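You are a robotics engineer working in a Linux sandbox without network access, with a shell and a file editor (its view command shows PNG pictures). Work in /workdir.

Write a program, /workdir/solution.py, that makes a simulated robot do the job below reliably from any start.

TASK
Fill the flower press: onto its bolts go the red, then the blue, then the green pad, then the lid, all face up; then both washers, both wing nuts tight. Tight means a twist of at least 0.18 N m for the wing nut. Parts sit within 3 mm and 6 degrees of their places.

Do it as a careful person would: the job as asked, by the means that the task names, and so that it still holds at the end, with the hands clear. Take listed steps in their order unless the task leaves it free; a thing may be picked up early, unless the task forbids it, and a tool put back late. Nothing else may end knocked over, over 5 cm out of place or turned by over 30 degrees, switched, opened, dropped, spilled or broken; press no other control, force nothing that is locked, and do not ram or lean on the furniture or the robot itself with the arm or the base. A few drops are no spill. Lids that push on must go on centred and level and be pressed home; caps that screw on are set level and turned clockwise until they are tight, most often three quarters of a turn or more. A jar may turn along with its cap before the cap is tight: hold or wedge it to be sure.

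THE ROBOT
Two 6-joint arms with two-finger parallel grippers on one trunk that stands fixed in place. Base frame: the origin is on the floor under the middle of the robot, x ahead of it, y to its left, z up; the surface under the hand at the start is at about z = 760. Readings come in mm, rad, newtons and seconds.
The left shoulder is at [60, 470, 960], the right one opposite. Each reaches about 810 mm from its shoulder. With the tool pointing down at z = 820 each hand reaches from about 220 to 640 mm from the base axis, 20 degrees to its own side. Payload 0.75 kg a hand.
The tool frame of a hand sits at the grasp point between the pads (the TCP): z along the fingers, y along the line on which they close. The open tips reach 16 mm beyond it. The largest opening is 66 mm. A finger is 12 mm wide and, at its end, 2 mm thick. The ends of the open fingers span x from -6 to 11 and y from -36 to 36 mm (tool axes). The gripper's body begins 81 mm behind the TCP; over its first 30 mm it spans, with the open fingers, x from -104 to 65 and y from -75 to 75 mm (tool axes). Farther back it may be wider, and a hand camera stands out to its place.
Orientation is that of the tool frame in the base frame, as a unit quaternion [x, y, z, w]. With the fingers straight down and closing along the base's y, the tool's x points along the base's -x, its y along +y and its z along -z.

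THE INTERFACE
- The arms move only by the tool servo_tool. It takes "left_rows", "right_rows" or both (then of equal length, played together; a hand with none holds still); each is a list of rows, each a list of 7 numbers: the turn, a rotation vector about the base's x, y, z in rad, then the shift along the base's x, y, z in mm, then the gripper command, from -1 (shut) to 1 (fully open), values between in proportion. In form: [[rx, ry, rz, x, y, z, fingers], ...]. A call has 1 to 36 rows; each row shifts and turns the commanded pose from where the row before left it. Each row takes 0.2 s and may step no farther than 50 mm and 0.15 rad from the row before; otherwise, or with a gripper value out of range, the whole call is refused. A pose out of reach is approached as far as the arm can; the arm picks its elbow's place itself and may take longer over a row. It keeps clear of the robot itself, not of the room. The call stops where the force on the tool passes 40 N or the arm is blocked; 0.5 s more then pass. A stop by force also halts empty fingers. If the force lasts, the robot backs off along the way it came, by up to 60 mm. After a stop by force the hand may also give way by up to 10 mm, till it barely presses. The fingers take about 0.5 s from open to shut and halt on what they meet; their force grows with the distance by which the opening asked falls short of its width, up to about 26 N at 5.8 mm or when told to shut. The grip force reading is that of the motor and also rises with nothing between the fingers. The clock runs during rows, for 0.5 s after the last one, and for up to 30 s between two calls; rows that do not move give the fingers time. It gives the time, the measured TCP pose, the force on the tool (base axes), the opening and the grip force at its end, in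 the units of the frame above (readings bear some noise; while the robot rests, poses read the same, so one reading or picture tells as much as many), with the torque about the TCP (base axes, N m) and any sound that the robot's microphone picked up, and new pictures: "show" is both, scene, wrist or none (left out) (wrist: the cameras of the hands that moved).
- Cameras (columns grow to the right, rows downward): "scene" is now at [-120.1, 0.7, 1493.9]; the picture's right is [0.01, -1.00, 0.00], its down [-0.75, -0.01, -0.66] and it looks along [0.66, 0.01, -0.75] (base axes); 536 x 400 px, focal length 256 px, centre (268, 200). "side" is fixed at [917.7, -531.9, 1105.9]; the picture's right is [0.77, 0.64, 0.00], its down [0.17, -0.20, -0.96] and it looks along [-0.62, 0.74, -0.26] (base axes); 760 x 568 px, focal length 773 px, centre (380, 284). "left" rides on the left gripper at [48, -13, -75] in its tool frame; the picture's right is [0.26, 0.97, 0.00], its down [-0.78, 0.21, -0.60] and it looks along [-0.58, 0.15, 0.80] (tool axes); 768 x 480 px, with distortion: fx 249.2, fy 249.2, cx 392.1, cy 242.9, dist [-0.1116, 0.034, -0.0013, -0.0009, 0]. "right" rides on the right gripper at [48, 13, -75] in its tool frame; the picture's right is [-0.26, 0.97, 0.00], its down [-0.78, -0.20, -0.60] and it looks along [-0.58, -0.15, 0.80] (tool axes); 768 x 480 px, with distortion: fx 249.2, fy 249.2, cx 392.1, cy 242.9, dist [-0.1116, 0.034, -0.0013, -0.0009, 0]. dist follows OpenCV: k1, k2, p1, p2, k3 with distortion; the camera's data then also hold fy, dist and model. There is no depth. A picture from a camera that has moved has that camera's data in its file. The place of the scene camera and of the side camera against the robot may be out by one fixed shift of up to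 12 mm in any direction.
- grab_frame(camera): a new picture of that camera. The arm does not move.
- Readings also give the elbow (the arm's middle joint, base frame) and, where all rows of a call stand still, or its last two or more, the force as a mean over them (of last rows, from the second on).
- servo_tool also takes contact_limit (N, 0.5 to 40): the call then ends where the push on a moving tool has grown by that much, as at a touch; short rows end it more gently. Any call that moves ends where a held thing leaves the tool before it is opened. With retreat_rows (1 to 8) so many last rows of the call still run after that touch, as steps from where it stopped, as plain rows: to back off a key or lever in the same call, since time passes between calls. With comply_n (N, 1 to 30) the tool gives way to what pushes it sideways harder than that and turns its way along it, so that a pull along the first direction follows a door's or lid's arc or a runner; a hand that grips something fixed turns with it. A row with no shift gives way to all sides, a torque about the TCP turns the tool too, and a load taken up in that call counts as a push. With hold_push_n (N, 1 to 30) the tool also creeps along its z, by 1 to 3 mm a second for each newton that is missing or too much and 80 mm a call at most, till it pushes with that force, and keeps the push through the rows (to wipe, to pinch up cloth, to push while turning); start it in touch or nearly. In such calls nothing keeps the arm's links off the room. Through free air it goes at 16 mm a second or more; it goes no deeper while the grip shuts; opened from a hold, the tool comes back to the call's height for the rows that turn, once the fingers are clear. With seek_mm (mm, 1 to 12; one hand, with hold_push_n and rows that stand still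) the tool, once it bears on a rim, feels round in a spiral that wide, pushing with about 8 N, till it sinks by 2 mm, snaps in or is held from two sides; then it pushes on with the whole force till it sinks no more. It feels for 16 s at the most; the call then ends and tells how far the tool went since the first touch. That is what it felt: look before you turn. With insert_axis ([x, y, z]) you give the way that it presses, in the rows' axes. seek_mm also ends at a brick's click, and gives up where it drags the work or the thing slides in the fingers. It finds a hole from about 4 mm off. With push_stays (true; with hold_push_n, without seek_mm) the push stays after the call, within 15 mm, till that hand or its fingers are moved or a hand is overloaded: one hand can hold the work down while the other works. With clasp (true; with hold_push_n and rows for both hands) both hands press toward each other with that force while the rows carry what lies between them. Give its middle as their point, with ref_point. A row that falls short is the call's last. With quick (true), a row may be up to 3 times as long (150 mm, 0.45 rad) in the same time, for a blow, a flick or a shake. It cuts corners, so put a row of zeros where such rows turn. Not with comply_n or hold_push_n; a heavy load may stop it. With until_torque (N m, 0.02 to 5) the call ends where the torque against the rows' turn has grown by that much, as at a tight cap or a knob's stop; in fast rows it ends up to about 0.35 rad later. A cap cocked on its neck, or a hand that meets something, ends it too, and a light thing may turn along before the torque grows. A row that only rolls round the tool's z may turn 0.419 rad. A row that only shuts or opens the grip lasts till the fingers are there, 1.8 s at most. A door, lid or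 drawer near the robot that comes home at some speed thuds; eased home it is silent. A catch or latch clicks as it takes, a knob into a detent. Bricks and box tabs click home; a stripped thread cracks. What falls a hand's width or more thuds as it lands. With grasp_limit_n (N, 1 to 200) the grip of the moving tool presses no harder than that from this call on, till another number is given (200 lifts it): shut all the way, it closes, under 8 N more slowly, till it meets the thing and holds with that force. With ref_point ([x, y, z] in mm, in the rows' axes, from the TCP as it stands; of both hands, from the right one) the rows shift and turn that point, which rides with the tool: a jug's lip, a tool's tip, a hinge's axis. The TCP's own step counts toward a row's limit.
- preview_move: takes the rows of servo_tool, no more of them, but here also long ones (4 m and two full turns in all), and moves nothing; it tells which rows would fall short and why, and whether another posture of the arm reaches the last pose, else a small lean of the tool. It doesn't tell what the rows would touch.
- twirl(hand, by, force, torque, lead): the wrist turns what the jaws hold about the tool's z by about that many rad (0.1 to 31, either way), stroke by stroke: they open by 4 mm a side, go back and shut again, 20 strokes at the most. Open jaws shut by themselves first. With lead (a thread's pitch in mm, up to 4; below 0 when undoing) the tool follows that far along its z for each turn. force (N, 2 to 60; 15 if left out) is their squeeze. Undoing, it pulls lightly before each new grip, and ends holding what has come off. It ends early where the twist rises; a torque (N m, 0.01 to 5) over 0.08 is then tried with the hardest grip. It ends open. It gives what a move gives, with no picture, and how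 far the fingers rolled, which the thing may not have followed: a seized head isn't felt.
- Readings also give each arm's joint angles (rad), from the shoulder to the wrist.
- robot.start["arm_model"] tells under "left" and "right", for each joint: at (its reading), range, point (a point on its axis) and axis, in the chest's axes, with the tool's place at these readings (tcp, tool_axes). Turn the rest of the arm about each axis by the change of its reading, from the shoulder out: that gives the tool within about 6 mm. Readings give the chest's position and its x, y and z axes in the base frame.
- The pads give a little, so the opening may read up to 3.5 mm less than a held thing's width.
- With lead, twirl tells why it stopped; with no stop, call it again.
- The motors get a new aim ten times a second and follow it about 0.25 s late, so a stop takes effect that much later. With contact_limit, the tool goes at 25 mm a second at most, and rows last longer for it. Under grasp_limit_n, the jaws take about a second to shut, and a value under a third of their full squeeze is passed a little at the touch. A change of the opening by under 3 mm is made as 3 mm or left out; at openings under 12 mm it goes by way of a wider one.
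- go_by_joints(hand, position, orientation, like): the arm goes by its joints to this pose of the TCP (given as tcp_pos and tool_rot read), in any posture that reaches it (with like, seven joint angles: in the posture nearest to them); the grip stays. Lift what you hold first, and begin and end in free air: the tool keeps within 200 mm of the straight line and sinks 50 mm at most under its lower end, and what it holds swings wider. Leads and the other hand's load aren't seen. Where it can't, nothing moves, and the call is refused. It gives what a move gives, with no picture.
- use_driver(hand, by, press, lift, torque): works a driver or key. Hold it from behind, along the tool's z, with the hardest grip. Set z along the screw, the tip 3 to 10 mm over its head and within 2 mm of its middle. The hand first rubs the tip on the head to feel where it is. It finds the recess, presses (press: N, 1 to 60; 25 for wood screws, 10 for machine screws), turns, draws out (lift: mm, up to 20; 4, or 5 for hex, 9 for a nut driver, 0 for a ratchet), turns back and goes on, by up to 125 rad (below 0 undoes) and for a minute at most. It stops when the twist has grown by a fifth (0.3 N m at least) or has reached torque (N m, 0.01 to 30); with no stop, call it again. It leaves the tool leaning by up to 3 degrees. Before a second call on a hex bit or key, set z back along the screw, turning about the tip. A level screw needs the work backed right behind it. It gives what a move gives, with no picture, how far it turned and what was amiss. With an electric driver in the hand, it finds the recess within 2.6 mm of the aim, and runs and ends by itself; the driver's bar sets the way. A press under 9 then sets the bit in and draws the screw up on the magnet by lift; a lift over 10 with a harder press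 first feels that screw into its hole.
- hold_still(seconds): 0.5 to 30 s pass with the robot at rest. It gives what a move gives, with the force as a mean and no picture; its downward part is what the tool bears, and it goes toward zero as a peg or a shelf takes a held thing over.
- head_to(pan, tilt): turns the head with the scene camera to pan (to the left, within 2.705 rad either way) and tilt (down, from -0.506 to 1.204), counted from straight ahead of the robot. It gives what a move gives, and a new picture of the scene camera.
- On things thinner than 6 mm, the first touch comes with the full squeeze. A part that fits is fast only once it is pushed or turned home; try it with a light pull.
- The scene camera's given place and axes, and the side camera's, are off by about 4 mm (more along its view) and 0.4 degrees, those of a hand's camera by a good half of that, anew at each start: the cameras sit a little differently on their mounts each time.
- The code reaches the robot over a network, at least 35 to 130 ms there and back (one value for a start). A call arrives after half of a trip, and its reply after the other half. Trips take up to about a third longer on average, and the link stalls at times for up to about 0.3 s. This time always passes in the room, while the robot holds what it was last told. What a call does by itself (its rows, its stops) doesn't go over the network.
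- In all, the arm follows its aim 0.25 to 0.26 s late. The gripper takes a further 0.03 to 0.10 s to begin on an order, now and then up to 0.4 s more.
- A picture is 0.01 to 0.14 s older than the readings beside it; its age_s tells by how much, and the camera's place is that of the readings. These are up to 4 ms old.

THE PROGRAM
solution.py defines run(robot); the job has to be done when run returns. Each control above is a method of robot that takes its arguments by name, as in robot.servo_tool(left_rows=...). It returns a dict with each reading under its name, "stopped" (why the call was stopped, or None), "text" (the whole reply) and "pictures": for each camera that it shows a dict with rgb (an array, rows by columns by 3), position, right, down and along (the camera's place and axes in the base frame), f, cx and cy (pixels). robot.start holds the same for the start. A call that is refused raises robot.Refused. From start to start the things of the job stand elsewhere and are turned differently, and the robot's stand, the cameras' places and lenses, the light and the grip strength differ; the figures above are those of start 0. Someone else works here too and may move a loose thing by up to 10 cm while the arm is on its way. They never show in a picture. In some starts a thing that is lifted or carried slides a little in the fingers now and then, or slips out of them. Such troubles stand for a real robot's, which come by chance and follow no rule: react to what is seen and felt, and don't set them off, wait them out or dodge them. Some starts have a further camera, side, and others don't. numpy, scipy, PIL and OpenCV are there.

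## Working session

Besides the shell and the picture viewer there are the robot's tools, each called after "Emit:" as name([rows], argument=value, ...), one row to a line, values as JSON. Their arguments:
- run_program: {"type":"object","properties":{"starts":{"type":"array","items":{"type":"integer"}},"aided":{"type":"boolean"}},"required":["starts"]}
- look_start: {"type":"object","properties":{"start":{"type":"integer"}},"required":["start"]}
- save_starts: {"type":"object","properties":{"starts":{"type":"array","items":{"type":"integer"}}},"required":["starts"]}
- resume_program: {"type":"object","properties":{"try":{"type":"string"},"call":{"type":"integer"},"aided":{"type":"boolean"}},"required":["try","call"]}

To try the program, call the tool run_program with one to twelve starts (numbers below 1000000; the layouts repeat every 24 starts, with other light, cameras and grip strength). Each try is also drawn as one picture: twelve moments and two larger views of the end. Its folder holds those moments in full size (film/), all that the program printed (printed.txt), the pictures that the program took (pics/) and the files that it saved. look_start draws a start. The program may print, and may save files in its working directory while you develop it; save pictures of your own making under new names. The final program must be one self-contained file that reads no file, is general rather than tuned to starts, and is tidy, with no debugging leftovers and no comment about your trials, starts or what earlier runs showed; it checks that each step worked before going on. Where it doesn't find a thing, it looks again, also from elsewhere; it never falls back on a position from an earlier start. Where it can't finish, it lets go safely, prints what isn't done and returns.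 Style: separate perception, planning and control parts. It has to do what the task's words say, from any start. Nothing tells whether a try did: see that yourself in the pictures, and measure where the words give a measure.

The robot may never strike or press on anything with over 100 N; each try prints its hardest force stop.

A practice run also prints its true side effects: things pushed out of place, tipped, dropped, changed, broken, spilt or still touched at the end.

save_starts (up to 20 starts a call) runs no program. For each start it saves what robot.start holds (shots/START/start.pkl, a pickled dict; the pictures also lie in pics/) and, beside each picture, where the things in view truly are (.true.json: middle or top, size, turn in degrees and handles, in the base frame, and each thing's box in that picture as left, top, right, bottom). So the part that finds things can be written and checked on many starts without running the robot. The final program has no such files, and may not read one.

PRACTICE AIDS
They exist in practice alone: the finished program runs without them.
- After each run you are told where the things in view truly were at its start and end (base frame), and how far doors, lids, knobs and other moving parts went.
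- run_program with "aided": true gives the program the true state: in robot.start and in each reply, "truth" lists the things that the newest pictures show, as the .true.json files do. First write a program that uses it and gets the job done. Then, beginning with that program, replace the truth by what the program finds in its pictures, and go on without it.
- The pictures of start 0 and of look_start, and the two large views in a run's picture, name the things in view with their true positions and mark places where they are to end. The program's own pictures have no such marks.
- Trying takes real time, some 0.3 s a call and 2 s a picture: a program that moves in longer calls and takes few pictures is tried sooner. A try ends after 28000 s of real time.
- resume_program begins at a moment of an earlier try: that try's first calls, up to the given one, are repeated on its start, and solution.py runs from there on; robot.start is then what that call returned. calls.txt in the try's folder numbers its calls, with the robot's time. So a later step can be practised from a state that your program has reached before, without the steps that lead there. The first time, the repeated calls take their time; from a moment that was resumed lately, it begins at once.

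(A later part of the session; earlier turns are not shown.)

```bash
cd /workdir && cat src/70_job.py src/50_control.py
```

```text
# ======================================================================================
# The job
# ======================================================================================

class Job:
    """Each step first looks how things stand, so it can be taken up again after a setback."""

    def __init__(self, robot):
        self.hands = Hands(robot)
        self.scene, self.planner, self.arms = self.hands.scene, self.hands.planner, self.hands.arms
        self.press, self.bolts = self.scene.press, self.scene.press.shape.bolts
        self.home, self.surveys = None, itertools.count()

    def steps(self):
        scene = self.scene
        yield "find the parts", self.survey
        for slab in (*scene.pads, scene.lid):
            yield "put the %s on" % slab.name, functools.partial(self.stack, slab)
        yield "find both washers", functools.partial(self.share_out, scene.washers)
        for side in SIDES:
            yield "put the %s washer on" % side, functools.partial(self.fit_washer, side)
        yield "find both wing nuts", functools.partial(self.share_out, scene.nuts)
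        yield "stand the wing nuts up", functools.partial(self.stand_nuts, SIDES)
        for side in reversed(SIDES):
            yield "tighten the %s wing nut" % side, functools.partial(self.fasten, side)
        yield "slide the press back to its place", self.slide_home

    def survey(self):
        self.hands.survey(next(self.surveys))

    def share_out(self, parts):
        """Sort two like parts by side."""
        for part in parts:
            if part.pose is None:
                self.hands.locate(part)
        parts.sort(key=lambda part: -part.middle[1])

    def _note_home(self):
        if self.home is None:
            self.home = self.press.pose

    def _make_room(self, part, plan):
        """Slide the press out of the way of a move that `plan` can't find so far."""
        self.hands.locate(self.press)
        self._note_home()
        move = self.planner.make_room(plan)
        part.sure = False
        if not move:
            raise Setback("no hand can get at the %s" % part.name)
        self.hands.slide_press(move)

    # ---- Pads, lid and washers

    def _sits_at(self, part, seat, play):
        """Does the part lie level at this point of the press, give or take so many mm and degrees?"""
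        T = invert(self.press.pose) @ part.pose
        in_line = part.shape.small or abs(wrap(yaw_of(T), np.pi)) < play * DEG
        return np.linalg.norm(T[:3, 3] - seat) < play and tilt_of(T) < 5 * DEG and in_line

    def _is_seated(self, part, seat):
        """A part that lies anywhere near its seat can only do so with the bolts through its holes."""
        self.hands.locate(part)
        if self.press.pose is None or not self._sits_at(part, seat, 7):
            self.hands.locate(self.press)
        return self._sits_at(part, seat, 7)

    def _fit(self, move, bolts, catch):
        hands, arm = self.hands, move.arm
        seat = invert(self.press.pose) @ move.goal
        hands.pick(move)
        hands.slip_on(arm, seat, bolts, catch)
        move.part.sure = self.scene.track(hands.look(arm), move.part)
        if not self._sits_at(move.part, seat[:3, 3], 3):
            move.part.sure = self.press.sure = False

    def _fill(self, part, seat, turns, grips_for, bolts, catch, relay):
        """Get the part to its seat on the press; `relay` plans a move that brings it nearer first."""
        def direct():
            goals = turned_goals(self.press.pose @ pose(seat), turns)
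            return tilt_of(part.pose) < 35 * DEG and self.planner.choose(self.arms.values(), part, grips_for, goals)

        for attempt in range(6):
            if self._is_seated(part, seat):
                part.lose(None)
                return
            move = direct()
            detour = (not move or move.cost > 4 + 3 * attempt) and relay()
            if detour and (not move or detour.cost + 2 < move.cost):
                self.hands.carry(detour)
            elif move:
                self._fit(move, bolts, catch)
            else:
                self._make_room(part, lambda: direct() or relay())
        raise Setback("the %s doesn't sit in its place" % part.name)

    def stack(self, slab):
        self._fill(slab, UP * self.press.shape.height, 2, stacking_grips, self.bolts.values(), 1.6,
                   lambda: self.planner.relay_slab(slab))
        self.press.shape.add_slab(slab.shape)

    def fit_washer(self, side):
        washer, bolt = self.scene.washers[SIDES.index(side)], self.bolts[side]
        user = min(self.arms.values(), key=lambda arm: flat_distance(apply(self.press.pose, bolt.foot), arm.kin.shoulder))
        self._fill(washer, bolt.foot + UP * bolt.seat, 24, upright_grips, [bolt], 0.55,
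                   lambda: self.planner.relay(washer, user))
        bolt.add_washer()

    # ---- Wing nuts

    def _nut_for(self, side):
        return self.scene.nuts[SIDES.index(side)]

    def _hub_move(self, side):
        nut = self._nut_for(side)
        return self.planner.choose([self.arms[side]], nut, hub_grips, [Goal(nut.pose, 0)])

    def _stands_ready(self, side):
        """Is the nut upright, where its hand can take it from straight above, and out of the press's way?"""
        nut = self._nut_for(side)
        self.hands.locate(nut)
        return tilt_of(nut.pose) < 10 * DEG and self.planner.waiting_room(nut.middle, self.arms[side]) > 26 and self._hub_move(side)

    def stand_nuts(self, sides):
        def relay():
            return next(filter(None, (self.planner.relay(self._nut_for(side), self.arms[side]) for side in sides)), None)

        for _ in range(9):
            sides = [side for side in sides if not self._stands_ready(side)]
            if not sides:
                return
            move = relay()
            if move:
                self.hands.carry(move)
            else:
                self._make_room(self._nut_for(sides[0]), relay)
        raise Setback("a wing nut won't stand")

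    def _hold_press_for(self, worker, bolt):
        """The other hand slides the press into the worker's reach and holds it there."""
        planner, holder = self.planner, self.planner.other(worker)
        self._note_home()
        move = planner.choose([holder], self.press, functools.partial(press_grips, bolt=bolt),
                              planner.press_goals(worker, bolt, self.home))
        if not move:
            raise Setback("the press is out of the %s hand's reach" % holder.side)
        self.hands.hold_press(move)

    def fasten(self, side):
        hands, arm, bolt, nut = self.hands, self.arms[side], self.bolts[side], self._nut_for(side)
        hands.locate(self.press)
        hands.locate(nut)
        on_press = invert(self.press.pose) @ nut.pose
        if flat_distance(on_press[:3, 3], bolt.foot) < 4 and tilt_of(on_press) < 15 * DEG:
            self._hold_press_for(arm, bolt)
            height = np.clip(on_press[2, 3], bolt.seat, BOLT_TOP - NUT_SINKS)
            hands.return_to_nut(arm, nut, self.press.pose @ level_pose(*bolt.foot[:2], height, yaw_of(on_press)))
        else:
            self.stand_nuts([side])
            self._hold_press_for(arm, bolt)
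            move = self._hub_move(side)
            if not move:
                raise Setback("the hand can't get at the wing nut")
            hands.pick(move)
            hands.start_nut(arm, bolt)
        if not any(hands.turn_nut(arm, nut, TABLE_Z + bolt.seat) for _ in range(22)):
            raise Setback("the wing nut doesn't get tight")
        nut.lose(None)
        bolt.add_nut()
        hands.free_hands()

    def _press_is_at(self, T):
        step = step_between(self.press.pose, T)
        return np.linalg.norm(step[:2]) < 12 and abs(step[5]) < 8 * DEG

    def slide_home(self):
        for _ in range(3):
            self.hands.locate(self.press)
            move = not self._press_is_at(self.home) and self.planner.way_home(self.home)
            if not move or self._press_is_at(move.goal):
                break
            self.hands.slide_press(move)
        if flat_distance(self.press.pose[:3, 3], self.home[:3, 3]) > 35:
            raise Setback("the press can't be slid back")


def persist(robot, hands, name, step):
    """Try a step a few times, with the hands freed after each setback."""
    for _ in range(10):
        try:
            step()
            return True
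        except (Setback, robot.Refused, np.linalg.LinAlgError) as setback:
            print("Setback in '%s': %s" % (name, setback))
            hands.recover()
    return False


def run(robot):
    job = Job(robot)
    steps = list(job.steps())
    while steps and persist(robot, job.hands, *steps[0]):
        steps.pop(0)
    for arm in job.arms.values():
        with contextlib.suppress(Setback):
            job.hands.park(arm)
    print("Not done: " + "; ".join(name for name, _ in steps) if steps else "The press is filled and both wing nuts are tight.")

# ======================================================================================
# Control 1: the arms
# ======================================================================================

MAX_ROWS = 36
WRIST_STIFFNESS = 10.0      # N m per rad


class Load:
    """What a hand carries. `hold` is the part's pose in the tool's frame, and `expected` the one in which it was gripped
    or to which it has slid. `origin` is the pose that it was taken from, or None if it can't be put back there."""

    def __init__(self, part, hold, grip, origin):
        self.part, self.hold, self.expected, self.grip, self.origin = part, hold, hold, grip, origin


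class JointLag:
    """Learns how far each soft joint stays off its command: sag under gravity, and friction."""

    def __init__(self):
        # Per joint: constant part, part per gravity lever, half width of the friction band.
        self.terms = np.array([[0, 0, 3], [-7, 6.7, 6], [5, 0, 5], [0, 6, 3], [1, 5, 3.5], [0, 0, 3]]) * 1e-3
        spread = np.array([[2, 0, 1], [6, 2, 1.5], [6, 2, 2], [2, 3, 1], [2, 3, 1], [2, 0, 1]]) * 1e-3
        self.cov = np.array([np.diag(s ** 2) for s in spread])

    @staticmethod
    def _features(lever, direction):
        loaded = 1 + np.array([0, 0.5, 0, 0, 0, 0]) * np.abs(lever)
        return np.stack([np.ones(6), lever, -direction * loaded], 1)

    def predict(self, lever, direction):
        return (self._features(lever, direction) * self.terms).sum(1)

    def learn(self, lever, direction, lag, travel):
        self.cov[:, 0, 0] += (0.0004 + min(0.01 * travel, 0.003)) ** 2
        for j, f in enumerate(self._features(lever, direction)):
            if direction[j]:
                gain = self.cov[j] @ f / (f @ self.cov[j] @ f + 0.002 ** 2)
                self.terms[j] += gain * np.clip(lag[j] - f @ self.terms[j], -0.015, 0.015)
                self.cov[j] -= np.outer(gain, f @ self.cov[j])
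        self.terms[:, 2] = np.maximum(self.terms[:, 2], 0.001)


class Arm:
    """Moves one arm along joint paths, making up for sag and friction."""

    JUMP = np.array([1.0, 2.2, 2.2, 1.5, 1.5, 1.5]) * 1e-3      # scatter of a joint once it is moved at all

    def __init__(self, robot, side, on_reply):
        self.robot, self.side, self.on_reply = robot, side, on_reply
        self.kin = Kinematics(robot.start, side)
        self.lag = JointLag()
        self.fingers = FULL_OPENING
        self.read(robot.start)
        self.aim, self.adrift = self.q.copy(), True
        self.load, self.holds_press = None, False

    def read(self, reply):
        """Merge the coarse joint readings with the finer reading of the tool."""
        q = np.array(reply[self.side + "_joint angles"])[JOINTS]
        read = pose(reply[self.side + "_tcp_pos"], Rotation.from_quat(reply[self.side + "_tool_rot"]).as_matrix())
        weight = 1 / np.array([0.17, 0.17, 0.17, 0.0008, 0.0008, 0.0008])
        J = self.kin.jacobian(q, self.kin.tool(q)[:3, 3]) * weight[:, None]
        error = step_between(self.kin.read_tool(q), read) * weight
        self.q = q + np.linalg.solve(J.T @ J + np.eye(6) / 0.0006 ** 2, J.T @ error)
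        self.opening = reply[self.side + "_opening"]
        self.force = np.array(reply[self.side + "_force"])
        self.torque = np.array(reply[self.side + "_wrist_torque"])

    @property
    def tool(self):
        return self.kin.tool(self.q)

    @property
    def wrist(self):
        """The last joint's angle, anticlockwise for a hand that points down."""
        return self.kin.sense * self.q[5]

    @property
    def twist(self):
        """The clockwise torque of the last joint in N m, from how far it trails its command."""
        return WRIST_STIFFNESS * self.kin.sense * (self.q[5] - self.aim[5])

    def _lever(self, q):
        return -self.kin.jacobian(q, apply(self.kin.tool(q), (0, 0, -110)))[2] / 100

    def command_for(self, q, direction=np.zeros(6)):
        return q - self.lag.predict(self._lever(q), direction)

    def reset_aim(self):
        """Rows are steps from the robot's own commanded pose. When that is in doubt, give the arm an absolute aim,
        and learn its lag anew."""
        self.lag = JointLag()
        aim = self.command_for(self.q)
        T = self.kin.read_tool(aim)
        with contextlib.suppress(self.robot.Refused):
            self.on_reply(self.robot.go_by_joints(
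                hand=self.side, position=T[:3, 3].tolist(), like=np.insert(aim, 2, 0).tolist(),
                orientation=Rotation.from_matrix(T[:3, :3]).as_quat().tolist()))
            self.aim, self.adrift = aim, False

    def send(self, aims, fingers=None):
        """Command one row per aim, or several for a long step."""
        rows, last = [], self.kin.read_tool(self.aim)
        for aim, opening in zip(aims, np.broadcast_to(self.fingers if fingers is None else fingers, len(aims))):
            T = self.kin.read_tool(aim)
            step, last, self.fingers = step_between(last, T), T, opening
            pieces = int(max(np.linalg.norm(step[:3]) / 48, np.linalg.norm(step[3:]) / 0.148)) + 1
            rows += [np.roll(step / pieces, 3).tolist() + [float(np.clip(2 * opening / FULL_OPENING - 1, -1, 1))]] * pieces
        for first in range(0, len(rows), MAX_ROWS):
            reply = self.robot.servo_tool(**{self.side + "_rows": rows[first:first + MAX_ROWS]})
            self.on_reply(reply)
            if reply["stopped"]:
                self.aim, self.adrift = self.command_for(self.q), True
                raise Setback(reply["stopped"])
        self.aim = aims[-1]

    def follow(self, path, learn=True, rest=True):
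        """Go through one joint vector per row, then centre the command in the friction band."""
        direction, mark, aims = np.zeros(6), self.q.copy(), []
        for q in path:
            moved = np.abs(q - mark) > 0.0004
            direction, mark = np.where(moved, np.sign(q - mark), direction), np.where(moved, q, mark)
            aims.append(self.command_for(q, direction))
        travel = np.abs(path[-1] - self.q).max()
        self.send(aims + ([aims[-1], aims[-1], self.command_for(path[-1])] if rest else []))
        if learn and np.abs(self.q - path[-1]).max() > 0.035:
            self.adrift = True
        elif learn:
            self.lag.learn(self._lever(self.q), direction, self.q - aims[-1], travel)

    def _eased(self, qs, speed):
        tools = [self.kin.tool(q) for q in qs]
        steps = np.array([step_between(a, b) for a, b in zip(tools, tools[1:])])
        lengths = np.maximum.reduce([np.linalg.norm(steps[:, :3], axis=1), 260 * np.linalg.norm(steps[:, 3:], axis=1),
                                     np.abs(np.diff(qs, axis=0) * [500, 400, 300, 230, 230, 230]).max(1)])
        along = np.concatenate([[0], np.cumsum(lengths + 1e-6)])
        share = [1.0]
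        while max(share) * along[-1] > 0.2 * speed:
            n = len(share) + 1
            share = np.minimum(np.minimum(np.arange(1, n + 1), np.arange(n, 0, -1)), 4) ** 1.5
            share = share / share.sum()
        return list(np.stack([np.interp(np.cumsum(share) * along[-1], along, qs[:, j]) for j in range(6)], 1))

    def glide(self, *legs, speed=150.0, learn=True):
        """Ease through each list of joint waypoints in turn, at up to `speed` mm a second."""
        path = [self.q]
        for leg in legs:
            path += self._eased(np.array([path[-1], *leg]), speed)
        self.follow(path[1:], learn)

    def correction(self, target, point, tolerance):
        """Joints that bring `point` of the tool nearest to its target, leaving alone those that gain too little."""
        at = self.tool @ pose(point)
        error = step_between(at, target @ pose(point)) / tolerance
        J = self.kin.jacobian(self.q, at[:3, 3]) / np.asarray(tolerance)[:, None]
        scatter = (J ** 2).sum(0) * self.JUMP ** 2
        best, least = np.zeros(6), error @ error
        for used in itertools.product((0.0, 1.0), repeat=6):
            A = J * used
            change = np.linalg.solve(A.T @ A + np.eye(6) / 0.3 ** 2, A.T @ error)
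            cost = np.sum((A @ change - error) ** 2) + scatter @ used
            if cost < least:
                best, least = change, cost
        return self.q + best

    def miss(self, target, point):
        return step_between(self.tool @ pose(point), target @ pose(point))

    def settle(self, target, point, slide, lift, spin=0.015, tries=6):
        """Correct until `point` of the tool is that near to where the target pose puts it. Returns how far off it stays."""
        tolerance = np.array([slide, slide, lift, 0.015, 0.015, spin])
        for _ in range(tries):
            q = self.correction(target, point, tolerance)
            if (np.abs(self.miss(target, point)) < tolerance).all() or np.array_equal(q, self.q):
                break
            self.glide([q], speed=40)
        return np.linalg.norm(self.miss(target, point)[:3])

    def shoulder_arc(self, point):
        """How a point of the tool shifts, and the joints that do it, as the shoulder alone raises it by 1 mm."""
        shift = self.kin.jacobian(self.q, apply(self.tool, point))[:3, 1]
        return shift / shift[2], np.eye(6)[1] / shift[2]

    def bear_down(self, distance):
        """Aim lower with the shoulder alone, so that the other joints stay put in their friction."""
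        self.glide([self.q - self.shoulder_arc(FINGERTIP)[1] * distance], speed=12, learn=False)

    def open_to(self, opening):
        if abs(opening - self.fingers) > 1:
            self.send([self.aim] * 4, np.linspace(self.opening, opening, 4)[[0, 1, 3, 3]])

    def shut_on(self, widths):
        """Shut gently, then hard. Returns whether the opening has come to rest in the range `widths`."""
        self.send([self.aim] * 6, np.append(np.linspace(self.opening, widths[0], 5)[1:], [0, 0]))
        return self.holds(widths)

    def holds(self, widths):
        return widths[0] < self.opening < widths[1]
```

```bash
cd /workdir && cat src/00_head.py src/60_looking.py src/46_planner.py
```

```text
"""Fill the flower press: three pads, the lid, two washers and two tight wing nuts.

Parts of this file: geometry, perception, planning, control and the job's steps.
Lengths are in mm and angles in rad; poses are 4 x 4 matrices in the robot's base frame.
"""
import contextlib
import functools
import itertools
from collections import namedtuple

import cv2
import numpy as np
from scipy import ndimage
from scipy.optimize import least_squares
from scipy.spatial import cKDTree
from scipy.spatial.transform import Rotation


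class Setback(Exception):
    """A step didn't work out as planned."""



# ======================================================================================
# Control 2: moving about and looking
# ======================================================================================

PARK = {side: pose((250, 430 * sign, 1000), hand_axes(-10 * DEG * sign)) for side, sign in OUTWARD.items()}
SWEEP = {"left": [(330, 190), (330, 0), (470, 30), (470, 220), (620, 230), (620, 40)],
         "right": [(330, -30), (330, -230), (470, -260), (470, -80), (600, -120), (600, -280)]}


class Lookout:
    """Moves the hands through free air and finds things with their cameras."""

    def __init__(self, robot):
        self.robot = robot
        self.arms = {side: Arm(robot, side, self._read) for side in SIDES}
        self.cameras = {side: HandCamera(robot.start, side) for side in SIDES}
        self.scene = Scene({side: arm.kin for side, arm in self.arms.items()}, self.cameras)
        self.planner = Planner(self.scene, self.arms)

    def _read(self, reply):
        for arm in self.arms.values():
            arm.read(reply)

    def pause(self):
        self._read(self.robot.hold_still(seconds=0.5))

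    def _take_route(self, arm, tool, floor):
        for _ in range(2):
            if arm.adrift:
                arm.reset_aim()
            arm.glide(*self.planner.route(arm, tool, floor), speed=120 if arm.load else 180)
            if not arm.adrift:
                break

    def park(self, arm):
        if flat_distance(arm.tool[:3, 3], PARK[arm.side][:3, 3]) > 60:
            self._take_route(arm, PARK[arm.side], OVERHEAD)

    def travel(self, arm, tool, floor=0.0):
        if not self.planner.other(arm).holds_press:
            self.park(self.planner.other(arm))
        self._take_route(arm, tool, floor)

    def go_straight(self, arm, tool, speed=60, learn=True):
        arm.glide(self.planner.line(arm, arm.tool, tool), speed=speed, learn=learn)

    def look(self, arm):
        self.pause()
        raw = self.robot.grab_frame(camera=arm.side)["pictures"][arm.side]["rgb"]
        in_the_way = [self.planner.other_hand(arm)]
        if arm.load:
            in_the_way.append((arm.load.part.shape, arm.tool @ arm.load.hold))
        view = View(raw, self.cameras[arm.side], arm.q, arm.opening, in_the_way)
        self.scene.estimator.begin(view)
        return view

    def views_from(self, arm, tools):
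        for tool in tools:
            if tool is not None:
                self.travel(arm, tool, OVERHEAD)
                arm.open_to(FULL_OPENING)
                yield self.look(arm)

    # ---- The whole table

    def sweep(self, arm, variant):
        """Views of the arm's half of the table; each variant looks from other places."""
        shift = 35 * circle(5)[variant % 5] * bool(variant)
        axes = hand_axes(-25 * DEG * OUTWARD[arm.side] * (variant % 4))
        return self.views_from(arm, (self.planner.viewpoint(arm, self.cameras[arm.side], shift + (*point, TABLE_Z), 240, axes)
                                     for point in SWEEP[arm.side]))

    def _twisted_views(self, arm):
        """Views of a pad and of the press with the wrist turned and bent every way, which tell its errors apart."""
        scene, sign = self.scene, OUTWARD[arm.side]
        pad = min(scene.known(scene.press), key=lambda part: flat_distance(part.middle, (scene.press.middle + arm.kin.shoulder) / 2))
        for part, azimuth, lean, roll in ((pad, -120, 0, 0), (pad, -120, 25, -90), (pad, 50, 25, 30), (pad, 50, 0, 0),
                                          (scene.press, -20, 30, 0)):
            axes = hand_axes(azimuth * sign * DEG, lean * DEG, roll * sign * DEG)
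            yield from self.views_from(arm, [self.planner.viewpoint(arm, self.cameras[arm.side], part.middle, 195, axes)])

    def survey(self, variant):
        """Learn the errors of both arms and find the parts."""
        scene, views = self.scene, []
        scene.forget()
        left, right = self.arms.values()
        for arm in (left, right):
            swept = list(self.sweep(arm, variant))
            scene.estimator.absorb_fingers(swept)
            views += map(scene.study, swept)
        if scene.press.pose is None or len(scene.known()) < 2:
            raise Setback("the press or the pads are not in sight")
        for arm in (right, left):
            views += map(scene.study, self._twisted_views(arm))
        if not scene.restudy(views):
            raise Setback("the views don't agree")
        scene.map_table(views)
        for part in (*scene.pads, scene.lid, *scene.washers, *scene.nuts):
            if not part.sure:
                self._examine_spots(views, part, 2)
        scene.map_table([])

    # ---- One part

    def _close_views(self, part, point, low):
        """Three close views of a place."""
        for arm in sorted(self.arms.values(), key=lambda arm: flat_distance(point, arm.kin.shoulder)
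                          + 0.3 * flat_distance(point, arm.tool[:3, 3])):
            tools = self.planner.close_viewpoints(arm, self.cameras[arm.side], part, point, low)[:3]
            if tools and not arm.holds_press:
                return list(self.views_from(arm, sorted(tools, key=lambda T: arm.kin.solve(T)[5] * np.sign(-arm.q[5]))))
        return []

    def inspect(self, part, point):
        """Look for the part at a place, and for a small one also from low down if in doubt. Returns the first views."""
        views = self._close_views(part, point, low=False)
        hint = self.scene.identify(views, part, point)
        if hint is not None and part.shape.small and self.scene.on_table(hint + 45 * circle(8)).mean() > 0.7:
            self.scene.identify(self._close_views(part, hint, low=True), part, hint)
        return views

    def _examine_spots(self, views, part, count):
        """Search the views; unless that is conclusive, look closely at the likeliest spots."""
        for spot in self.scene.search(views, part)[:count]:
            if not part.sure:
                self.inspect(part, spot)
        return part.sure

    def locate(self, part):
        """Make sure of the part's place: where it was, then near there, then all over the table."""
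        if part.sure:
            return
        point = part.trail if part.pose is None else part.middle
        if point is not None:
            views = self.inspect(part, point)
            if part.sure or self._examine_spots(views, part, 1):
                return
        for variant in (1, 2):
            views = [view for arm in self.arms.values() if not arm.holds_press for view in self.sweep(arm, variant)]
            if self._examine_spots(views, part, 3):
                return
        raise Setback("the %s is not in sight" % part.name)


# ======================================================================================
# Planning 2: which arm, which grip, where to, and by which way
# ======================================================================================

OUTWARD = {"left": 1, "right": -1}
HOPELESS = 25.0                                     # no plan may cost more
OVERHEAD = TABLE_Z + 90                             # above all things of the job
STROKE_END = {"left": -45 * DEG, "right": -135 * DEG}       # of the last joint; keeps the hand's back outward
WRIST_TURN = 160 * DEG
EASY_REACH = 550.0                                  # from the shoulder, for a hand that points straight down


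class Move(namedtuple("Move", "arm part grips_for choice goal cost")):
    """An arm is to take a part to the pose `goal`."""

    @property
    def grip(self):
        """The chosen grip, for the part as it is now believed to lie."""
        return self.grips_for(self.part)[self.choice]


# A move as it was tried: which way the fingers pointed, and the point where the part was to go.
Attempt = namedtuple("Attempt", "arm part direction target")


def least_gap(points, obstacles, margin=0.0):
    return np.min(gaps_to(points, obstacles) - margin)


def turned_goals(T, count, cost=0.0):
    return [Goal(T @ level_pose(0, 0, 0, 2 * np.pi * i / count), cost) for i in range(count)]


class Planner:
    def __init__(self, scene, arms):
        self.scene, self.arms, self.failures = scene, arms, []

    def other(self, arm):
        return next(other for other in self.arms.values() if other is not arm)

    def other_hand(self, arm):
        return gripper(round(self.other(arm).opening)), self.other(arm).tool

    # ---- What a pose costs

    @staticmethod
    def strain(arm, tool):
        """Grows toward the limits of the arm's reach and of its wrist, and as the hand's body nears the table."""
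        slack, height = arm.kin.slack(tool), apply(tool, Gripper.BODY_CORNERS)[:, 2].min() - TABLE_Z
        q = arm.kin.solve(tool, 0.13) if slack > 9 and height > 4 else None
        if q is None or arm.kin.solve(shifted(tool, UP * 55)) is None:
            return np.inf
        return (1.5 * ramp(slack, 45, 10) ** 2 + 1.5 * ramp(height, 26, 4) ** 2 + ramp(q[4], 0.75, 0.25)
                + ramp(abs(q[3]), 0.9, 2.0) + 0.5 * ramp(np.abs(arm.kin.limits - q[:, None]).min(), 0.3, 0.0) + 0.05 * abs(q[5]))

    def crowding(self, arm, tool, opening, but=None):
        """Grows as the hand nears a thing; the fingertips may graze what is right under them."""
        skin = gripper(opening).skin
        points, back = apply(tool, skin), FINGERTIP[2] - skin[:, 2]
        obstacles = self.scene.obstacles(but) + [self.other_hand(arm)] * self.other(arm).holds_press
        gap = least_gap(points + np.outer(back < 60, 4 * UP), obstacles, 0.03 * back)
        return np.inf if gap < 0.5 or points[:, 2].min() < TABLE_Z - 2 else 2.5 * ramp(gap, 5, 0.5) ** 2

    def pinches_more(self, grip, part):
        """Would the closing fingers catch something besides the part?"""
        swept = np.linspace(*(finger_corners(FINGER_CUTS[:1], grip.opening, side) for side in (-1, 1)), 14).reshape(-1, 3)
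        return least_gap(apply(grip.tool, swept) + UP * 2, self.scene.obstacles(part)) < 0

    # ---- Choosing a move

    def best_goal(self, arm, part, hold, opening, goals, bound=HOPELESS):
        """The goal that is cheapest for a part held at the pose `hold` in the tool's frame, with its whole cost."""
        best, to_tool = None, invert(hold)
        options = [Goal(goal.pose, goal.cost + self.strain(arm, goal.pose @ to_tool)) for goal in goals if goal.cost < bound]
        for T, cost in sorted(options, key=lambda goal: goal.cost)[:12]:
            if cost < bound:
                cost += self.crowding(arm, T @ to_tool, opening, part)
            if cost < bound:
                best, bound = Goal(T, cost), cost - 0.03
        return best

    def _distrust(self, arm, part, grip, goals):
        """Grows with each failed attempt of this kind, so that the next one is made another way."""
        return 0.7 * sum(failure.arm is arm and failure.part is part and failure.direction @ grip.tool[:3, 2] > 0.99
                         and any(flat_distance(failure.target, goal.pose[:3, 3]) < 25 for goal in goals)
                         for failure in self.failures) ** 2

    def choose(self, arms, part, grips_for, goals, bound=HOPELESS):
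        """The cheapest way for one of the arms to take the part to one of the goals, or None."""
        best, cheapest, grips = None, min((goal.cost for goal in goals), default=HOPELESS), grips_for(part)
        picks = [(grip.cost + self.strain(arm, grip.tool) + self._distrust(arm, part, grip, goals), arm, i)
                 for arm in arms for i, grip in enumerate(grips)]
        for cost, arm, i in sorted(picks, key=lambda pick: pick[0]):
            if cost + cheapest < bound and not self.pinches_more(grips[i], part):
                tool, opening = grips[i][:2]
                cost += self.crowding(arm, tool, opening, part)
                goal = self.best_goal(arm, part, invert(tool) @ part.pose, opening, goals, bound - cost)
                if goal:
                    best, bound = Move(arm, part, grips_for, i, goal.pose, cost + goal.cost), cost + goal.cost - 0.03
        return best

    # ---- Places to put things

    def _working_y(self, arm):
        """How far toward its own side the arm needs the press in order to turn a nut."""
        shoulder = arm.kin.shoulder
        aside = np.sqrt(max(EASY_REACH ** 2 - (self.scene.press.middle[0] - shoulder[0]) ** 2, 200 ** 2))
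        return shoulder[1] - OUTWARD[arm.side] * (aside + BOLT_X)

    def waiting_room(self, points, worker):
        """How far the worker's nut would be, at these points, from where the press slides and the other hand holds it."""
        press, sign = self.scene.press, OUTWARD[worker.side]
        x, y = press.middle[:2]
        ends = {arm.side: OUTWARD[arm.side] * max(OUTWARD[arm.side] * np.array([y, self._working_y(arm)]))
                for arm in self.arms.values()}
        half_x, half_y = np.abs(press.pose[:2, :2]) @ [SLAB_LENGTH / 2, SLAB_WIDTH / 2]
        from_lane = np.maximum.reduce([np.abs(points[..., 0] - x) - half_x, points[..., 1] - ends["left"] - half_y,
                                       ends["right"] - half_y - points[..., 1]])
        return np.minimum(from_lane, flat_distance(points, (x, self._working_y(worker) - sign * BOLT_X, 0)) - 150)

    def free_spots(self, part, carrier, user):
        """A few roomy points of the table or the rack, each with a cost, where `carrier` can leave a small part for `user`.
        They keep near the rack, because white things farther back look like bare table."""
        scene, inland = self.scene, ndimage.distance_transform_edt(self.scene.table) * AREA_CELL
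        safe = (inland > 30) & ((AREA[..., 0] < scene.rack[0, 3] + 205) | (flat_distance(AREA, part.middle) < 15))
        bays = apply(scene.rack, Rack.bays)
        points, inland = np.vstack([AREA[safe], bays]), np.append(inland[safe], np.full(len(bays), 60))
        room = np.append(scene.distance_to_things(part)[safe], gaps_to(bays + UP * 10, scene.things(part)))
        cost = (3 * ramp(room, 55, 25) ** 2 + 3 * ramp(inland, 75, 30) ** 2 + flat_distance(points, part.middle) / 500
                + np.maximum(flat_distance(points, user.kin.shoulder) - EASY_REACH + 10, 0) / 20
                + (np.maximum(flat_distance(points, carrier.kin.shoulder) - EASY_REACH - 50, 0) / 40) ** 2)
        if part in scene.nuts:
            cost += (8 if carrier is user else 1) * ramp(self.waiting_room(points, user), 52, 32)
        cost[room < 25] = np.inf
        spots = []
        while len(spots) < 5 and cost.min() < HOPELESS:
            spots.append((points[cost.argmin()], cost.min()))
            cost += 6 * ramp(flat_distance(points, spots[-1][0]), 75, 15) ** 2
        return spots

    def _rising_cost(self, arm, part, T):
        """What it will cost to take a part that lies at T with the hand leaning toward its top, so as to stand it up."""
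        grips = [grip for grip in span_grips(Part(part.name, part.shape, T)) if grip.tool[:3, 2] @ T[:3, 2] < -0.45]
        costs = [(self.strain(arm, grip.tool), grip) for grip in grips[::2]]
        return min([6] + [cost + self.crowding(arm, grip.tool, grip.opening, part) for cost, grip in costs if cost < 6])

    def table_goals(self, part, carrier, user, attitudes):
        """The attitudes, which are goals about the origin, turned every way on free spots."""
        goals = [Goal(level_pose(*point, yaw * DEG) @ T, cost + extra + 3 * (carrier is not user))
                 for point, cost in self.free_spots(part, carrier, user) for T, extra in attitudes for yaw in range(0, 360, 30)]
        return [Goal(T, cost + (T[2, 2] < 0.5 and self._rising_cost(user, part, T))) for T, cost in goals]

    def relay(self, part, user):
        """The cheapest move that gets a small part upright or at least nearer to `user`, or None."""
        shape = part.shape
        if tilt_of(part.pose) < 35 * DEG:
            ways = [(grips_for, [Goal(np.eye(4), 0)]) for grips_for in (upright_grips, askew_grips)[:1 + isinstance(shape, Nut)]]
        else:
            as_it_lies = Goal(shifted(part.pose, -np.append(part.middle[:2], apply(part.pose, shape.hull)[:, 2].min())), 7)
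            sense = np.sign(part.pose[2, 1])
            tipped = [Goal(shape.resting(0, sense * tip * DEG), cost) for tip, cost in ((0, 0), (10, 0.2), (19, 0.9), (27, 2.5))]
            if tilt_of(part.pose) > 105 * DEG:
                tipped.append(Goal(shape.resting(0, sense * np.pi / 2), 4))
            ways = [(span_grips, tipped + [as_it_lies]), (axis_grips, [as_it_lies])]
        best = None
        for (grips_for, attitudes), arm in itertools.product(ways, (user, self.other(user))):
            goals = self.table_goals(part, arm, user, attitudes)
            best = self.choose([arm], part, grips_for, goals, best.cost if best else HOPELESS) or best
        return best

    def _slab_places(self, slab):
        """Goals for a slab to lie face up on the rack."""
        places = [self.scene.rack @ pose(place) for place in Rack.places]
        return [goal for T in places if least_gap(apply(T, slab.shape.skin), self.scene.things(slab)) > 3
                for goal in turned_goals(T, 2, flat_distance(T[:3, 3], self.scene.press.middle) / 300)]

    def relay_slab(self, slab):
        """The cheapest move to the rack that leaves a slab face up or, failing that, better placed; or None."""
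        places, tilt = self._slab_places(slab), tilt_of(slab.pose)
        elsewhere = [Goal(T, cost) if tilt < np.pi / 2 else Goal(slab.shape.turned_over(T), cost + 12)
                     for T, cost in places if flat_distance(T[:3, 3], slab.middle) > 30 or np.sin(tilt) > 0.2]
        ways = [(slab_grips, elsewhere)]
        if abs(slab.pose[2, 1]) > 0.45:
            ways.append((edge_grips, [Goal(hinged(T, Y_AXIS * side * SLAB_WIDTH / 2, -X_AXIS * side * roll * DEG), cost + (roll - 40) / 20)
                                      for T, cost in places for side in (-1, 1) for roll in (40, 50, 60, 68)]))
        if tilt > 130 * DEG:
            ways.append((end_grips, [Goal(hinged(T, X_AXIS * end * SLAB_LENGTH / 2, Y_AXIS * end * pitch * DEG), cost + (pitch - 60) / 8)
                                     for T, cost in places for end in (-1, 1) for pitch in (60, 70, 80)]))
        moves = (self.choose(self.arms.values(), slab, *way) for way in ways)
        return min(filter(None, moves), key=lambda move: move.cost, default=None)

    def can_slide(self, goal):
        """Is the press's straight way to the goal free, and on the table?"""
        press = self.scene.press
        step, obstacles = step_between(press.pose, goal), self.scene.obstacles(press)
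        edge = shell(Prism.board(SLAB_LENGTH, SLAB_WIDTH, 3, 7))
        enough = min(12.0, least_gap(apply(press.pose, edge), obstacles) - 3)
        swept = np.vstack([apply(nudged(press.pose, step * share), edge) for share in (0.2, 0.5, 1.0)])
        return least_gap(swept, obstacles) > enough and self.scene.on_table(swept).mean() > 0.98

    def slide(self, goals):
        """The cheapest move that slides the press to one of the goals, or None."""
        return self.choose(self.arms.values(), self.scene.press, press_grips, [goal for goal in goals if self.can_slide(goal.pose)])

    def way_home(self, home):
        """The slide that leaves the press nearest to its home, yet clear of the rack; or None."""
        now = self.scene.press.pose
        return self.slide([Goal(shifted(nudged(now, step_between(now, home) * share), X_AXIS * back), 15 * (1 - share) + back / 12)
                           for share in (1, 0.9, 0.75, 0.5) for back in (0, 8, 16, 24)])

    def make_room(self, plan):
        """The shortest slide of the press after which `plan` finds a move, or None."""
        press, now = self.scene.press, self.scene.press.pose
        for x, y in sorted(itertools.product((0, -12, -25, 15, 40), range(-200, 201, 40)), key=np.linalg.norm)[1:]:
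            move = self.slide([Goal(shifted(now, (x, y, 0)), 0)])
            if move:
                press.pose = shifted(now, 0.85 * np.array([x, y, 0]))
                helps, press.pose = plan(), now
                if helps:
                    return move
        return None

    def press_goals(self, worker, bolt, home):
        """Poses of the press, near its home, in which `worker` can turn a nut on the bolt."""
        now, goals = self.scene.press.pose, []
        askew = wrap(yaw_of(self.scene.rack) - yaw_of(home), np.pi)
        for x, y, share in itertools.product(range(-48, 13, 12), range(-220, 221, 10), (0, 0.5, 1)):
            T = nudged(home, np.array([x, y, 0, 0, 0, share * askew]))
            tool = self.stroke_start(worker, apply(T, bolt.tip))
            cost = (flat_distance(T[:3, 3], now[:3, 3]) + flat_distance(T[:3, 3], home[:3, 3])) / 200 + abs(share * askew)
            if worker.kin.slack(tool) > 22:
                goals.append(Goal(T, cost + 2 * self.strain(worker, tool)))
        free = (goal for goal in sorted(goals, key=lambda goal: goal.cost) if goal.cost < HOPELESS and self.can_slide(goal.pose))
        return list(itertools.islice(free, 60))

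    # ---- Strokes that turn a nut

    @staticmethod
    def azimuth_at(arm, point, wrist):
        """Which way a hand faces that points straight down at a point with its last joint at `wrist`."""
        return azimuth_of(point - arm.kin.shoulder - arm.kin.stand) + wrist + arm.kin.sense * arm.kin.offsets[5]

    def stroke_start(self, arm, hub):
        return hub_tool(hub, self.azimuth_at(arm, hub, STROKE_END[arm.side] + np.pi))

    def stroke(self, arm, tool, hub, angle):
        """The joint path that turns a pose by the angle about the upright through `hub`."""
        turns = np.linspace(0, angle, int(abs(angle) / 0.14) + 2)[1:]
        return [self.joints(arm, pose(hub, turn(UP * part)) @ shifted(tool, -hub), [0]) for part in turns]

    # ---- Paths

    @staticmethod
    def joints(arm, tool, leeway=(0, 2, 5, 10, 20, 35, -10, -30)):
        """Joint angles for the pose or, if it is out of reach, for one that is nearer by some of the leeway."""
        inward = unit((arm.kin.shoulder - tool[:3, 3]) * [1, 1, 0])
        for distance in leeway:
            q = arm.kin.solve(shifted(tool, inward * distance), 0.03)
            if q is not None:
                return q
        raise Setback("a pose is out of the %s arm's reach" % arm.side)

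    def line(self, arm, start, end):
        step = step_between(start, end)
        count = int(max(np.linalg.norm(step[:3]) / 8, np.linalg.norm(step[3:]) / 0.05)) + 1
        return [self.joints(arm, nudged(start, step * (i + 1) / count)) for i in range(count)]

    def route(self, arm, tool, floor=0.0):
        """Joint paths up, across and down to a pose, as low as the things on the way allow but not under `floor`."""
        skin = gripper(round(max(arm.opening, arm.fingers))).skin[::3]
        if arm.load:
            skin = np.vstack([skin, apply(arm.load.hold, arm.load.part.shape.skin)])
        obstacles = self.scene.obstacles() + [self.other_hand(arm)]

        def raised(T, height):
            return shifted(T, UP * max(0.0, height - apply(T, skin)[:, 2].min()))

        best, widest = None, -np.inf
        for height in np.unique(np.maximum(TABLE_Z + np.array([35, 60, 84, 104, 135, 190]), floor)):
            start, end = raised(arm.tool, height), raised(tool, height)
            try:
                first, last = self.joints(arm, start), self.joints(arm, end)
                count = int(np.abs((last - first) * [600, 500, 400, 220, 220, 130]).max() / 18) + 2
                across = [self.joints(arm, raised(arm.kin.tool(q), height)) for q in np.linspace(first, last, count)]
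                legs = self.line(arm, arm.tool, start), across, self.line(arm, end, tool)
            except Setback:
                continue
            gap = least_gap(np.vstack([apply(arm.kin.tool(q), skin) for q in across]), obstacles)
            if gap > widest + 1:
                best, widest = legs, gap
            if gap > 12:
                break
        if widest < 2:
            raise Setback("the %s hand has no free way" % arm.side)
        return best

    # ---- Where to look from

    @staticmethod
    def viewpoint(arm, camera, point, distance, axes, slant=0.14, floor=OVERHEAD):
        """A pose with about these axes that shows the point from a distance; it leans as far as reach demands."""
        outward, skin = unit((point - arm.kin.shoulder) * [1, 1, 0]), gripper(FULL_OPENING).skin
        for lean in np.arange(0, 61, 3) * DEG:
            R = turn(np.cross(outward, UP) * lean) @ axes
            T = pose(point - R @ (camera.mount[:3, 3] + unit([-slant, 0, 1]) * distance), R)
            T = shifted(T, UP * max(0.0, floor + 8 - apply(T, skin)[:, 2].min()))
            if arm.kin.solve(T, 0.12) is not None and arm.kin.slack(T) > 22:
                return T
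        return None

    def close_viewpoints(self, arm, camera, part, point, low):
        """Poses all around that show the place from overhead or from low down, the clearest first."""
        points, clear = point + circle(10) * min(0.5 * part.shape.size, 70), camera.clear_pixels(FULL_OPENING)
        blockers, options = self.scene.things(part) + [self.other_hand(arm)], []
        distance, floor = (135, point[2] + 22) if low else (185 if part.shape.small else 215, OVERHEAD)
        for wrist in np.array([-35, 35, 100, -100, 0] if low else [0, 70, -70, 135, -135]) * DEG:
            T = self.viewpoint(arm, camera, point, distance, hand_axes(self.azimuth_at(arm, point, wrist)), 0.3, floor)
            if T is not None and self.crowding(arm, T, FULL_OPENING) < 0.1:
                options.append((round(camera.sees(T @ camera.mount, points, clear, blockers).mean() * 3), T))
        return [T for _, T in sorted(options, key=lambda option: -option[0])]

    def peeks(self, arm, camera, tool, points):
        """Two poses beside this one from which the camera sees the points past the load, from different sides."""
        clear, shape, options = camera.clear_pixels(arm.opening), arm.load.part.shape, []
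        for radius, direction in itertools.product((20, 35, 50) if shape.small else (20, 35, 50, 70, 95, 120), circle(16)):
            T = shifted(tool, radius * direction)
            if arm.kin.solve(T) is not None and least_gap(apply(T, gripper(FULL_OPENING).skin), [self.other_hand(arm)]) > 8:
                place = T @ camera.mount
                shown = camera.sees(place, points, clear, [(shape, T @ arm.load.hold)]).mean()
                options.append((4 * shown - radius / 150, (place[:3, 3] - points.mean(0))[:2], T))
        if not options:
            raise Setback("there is no room to look at the bolts")
        _, sight, first = max(options, key=lambda option: option[0])
        sideways = unit(sight)[::-1] * [1, -1]
        return [max(options, key=lambda option: option[0] + min(abs(option[1] @ sideways) / 60, 1))[2], first]
```

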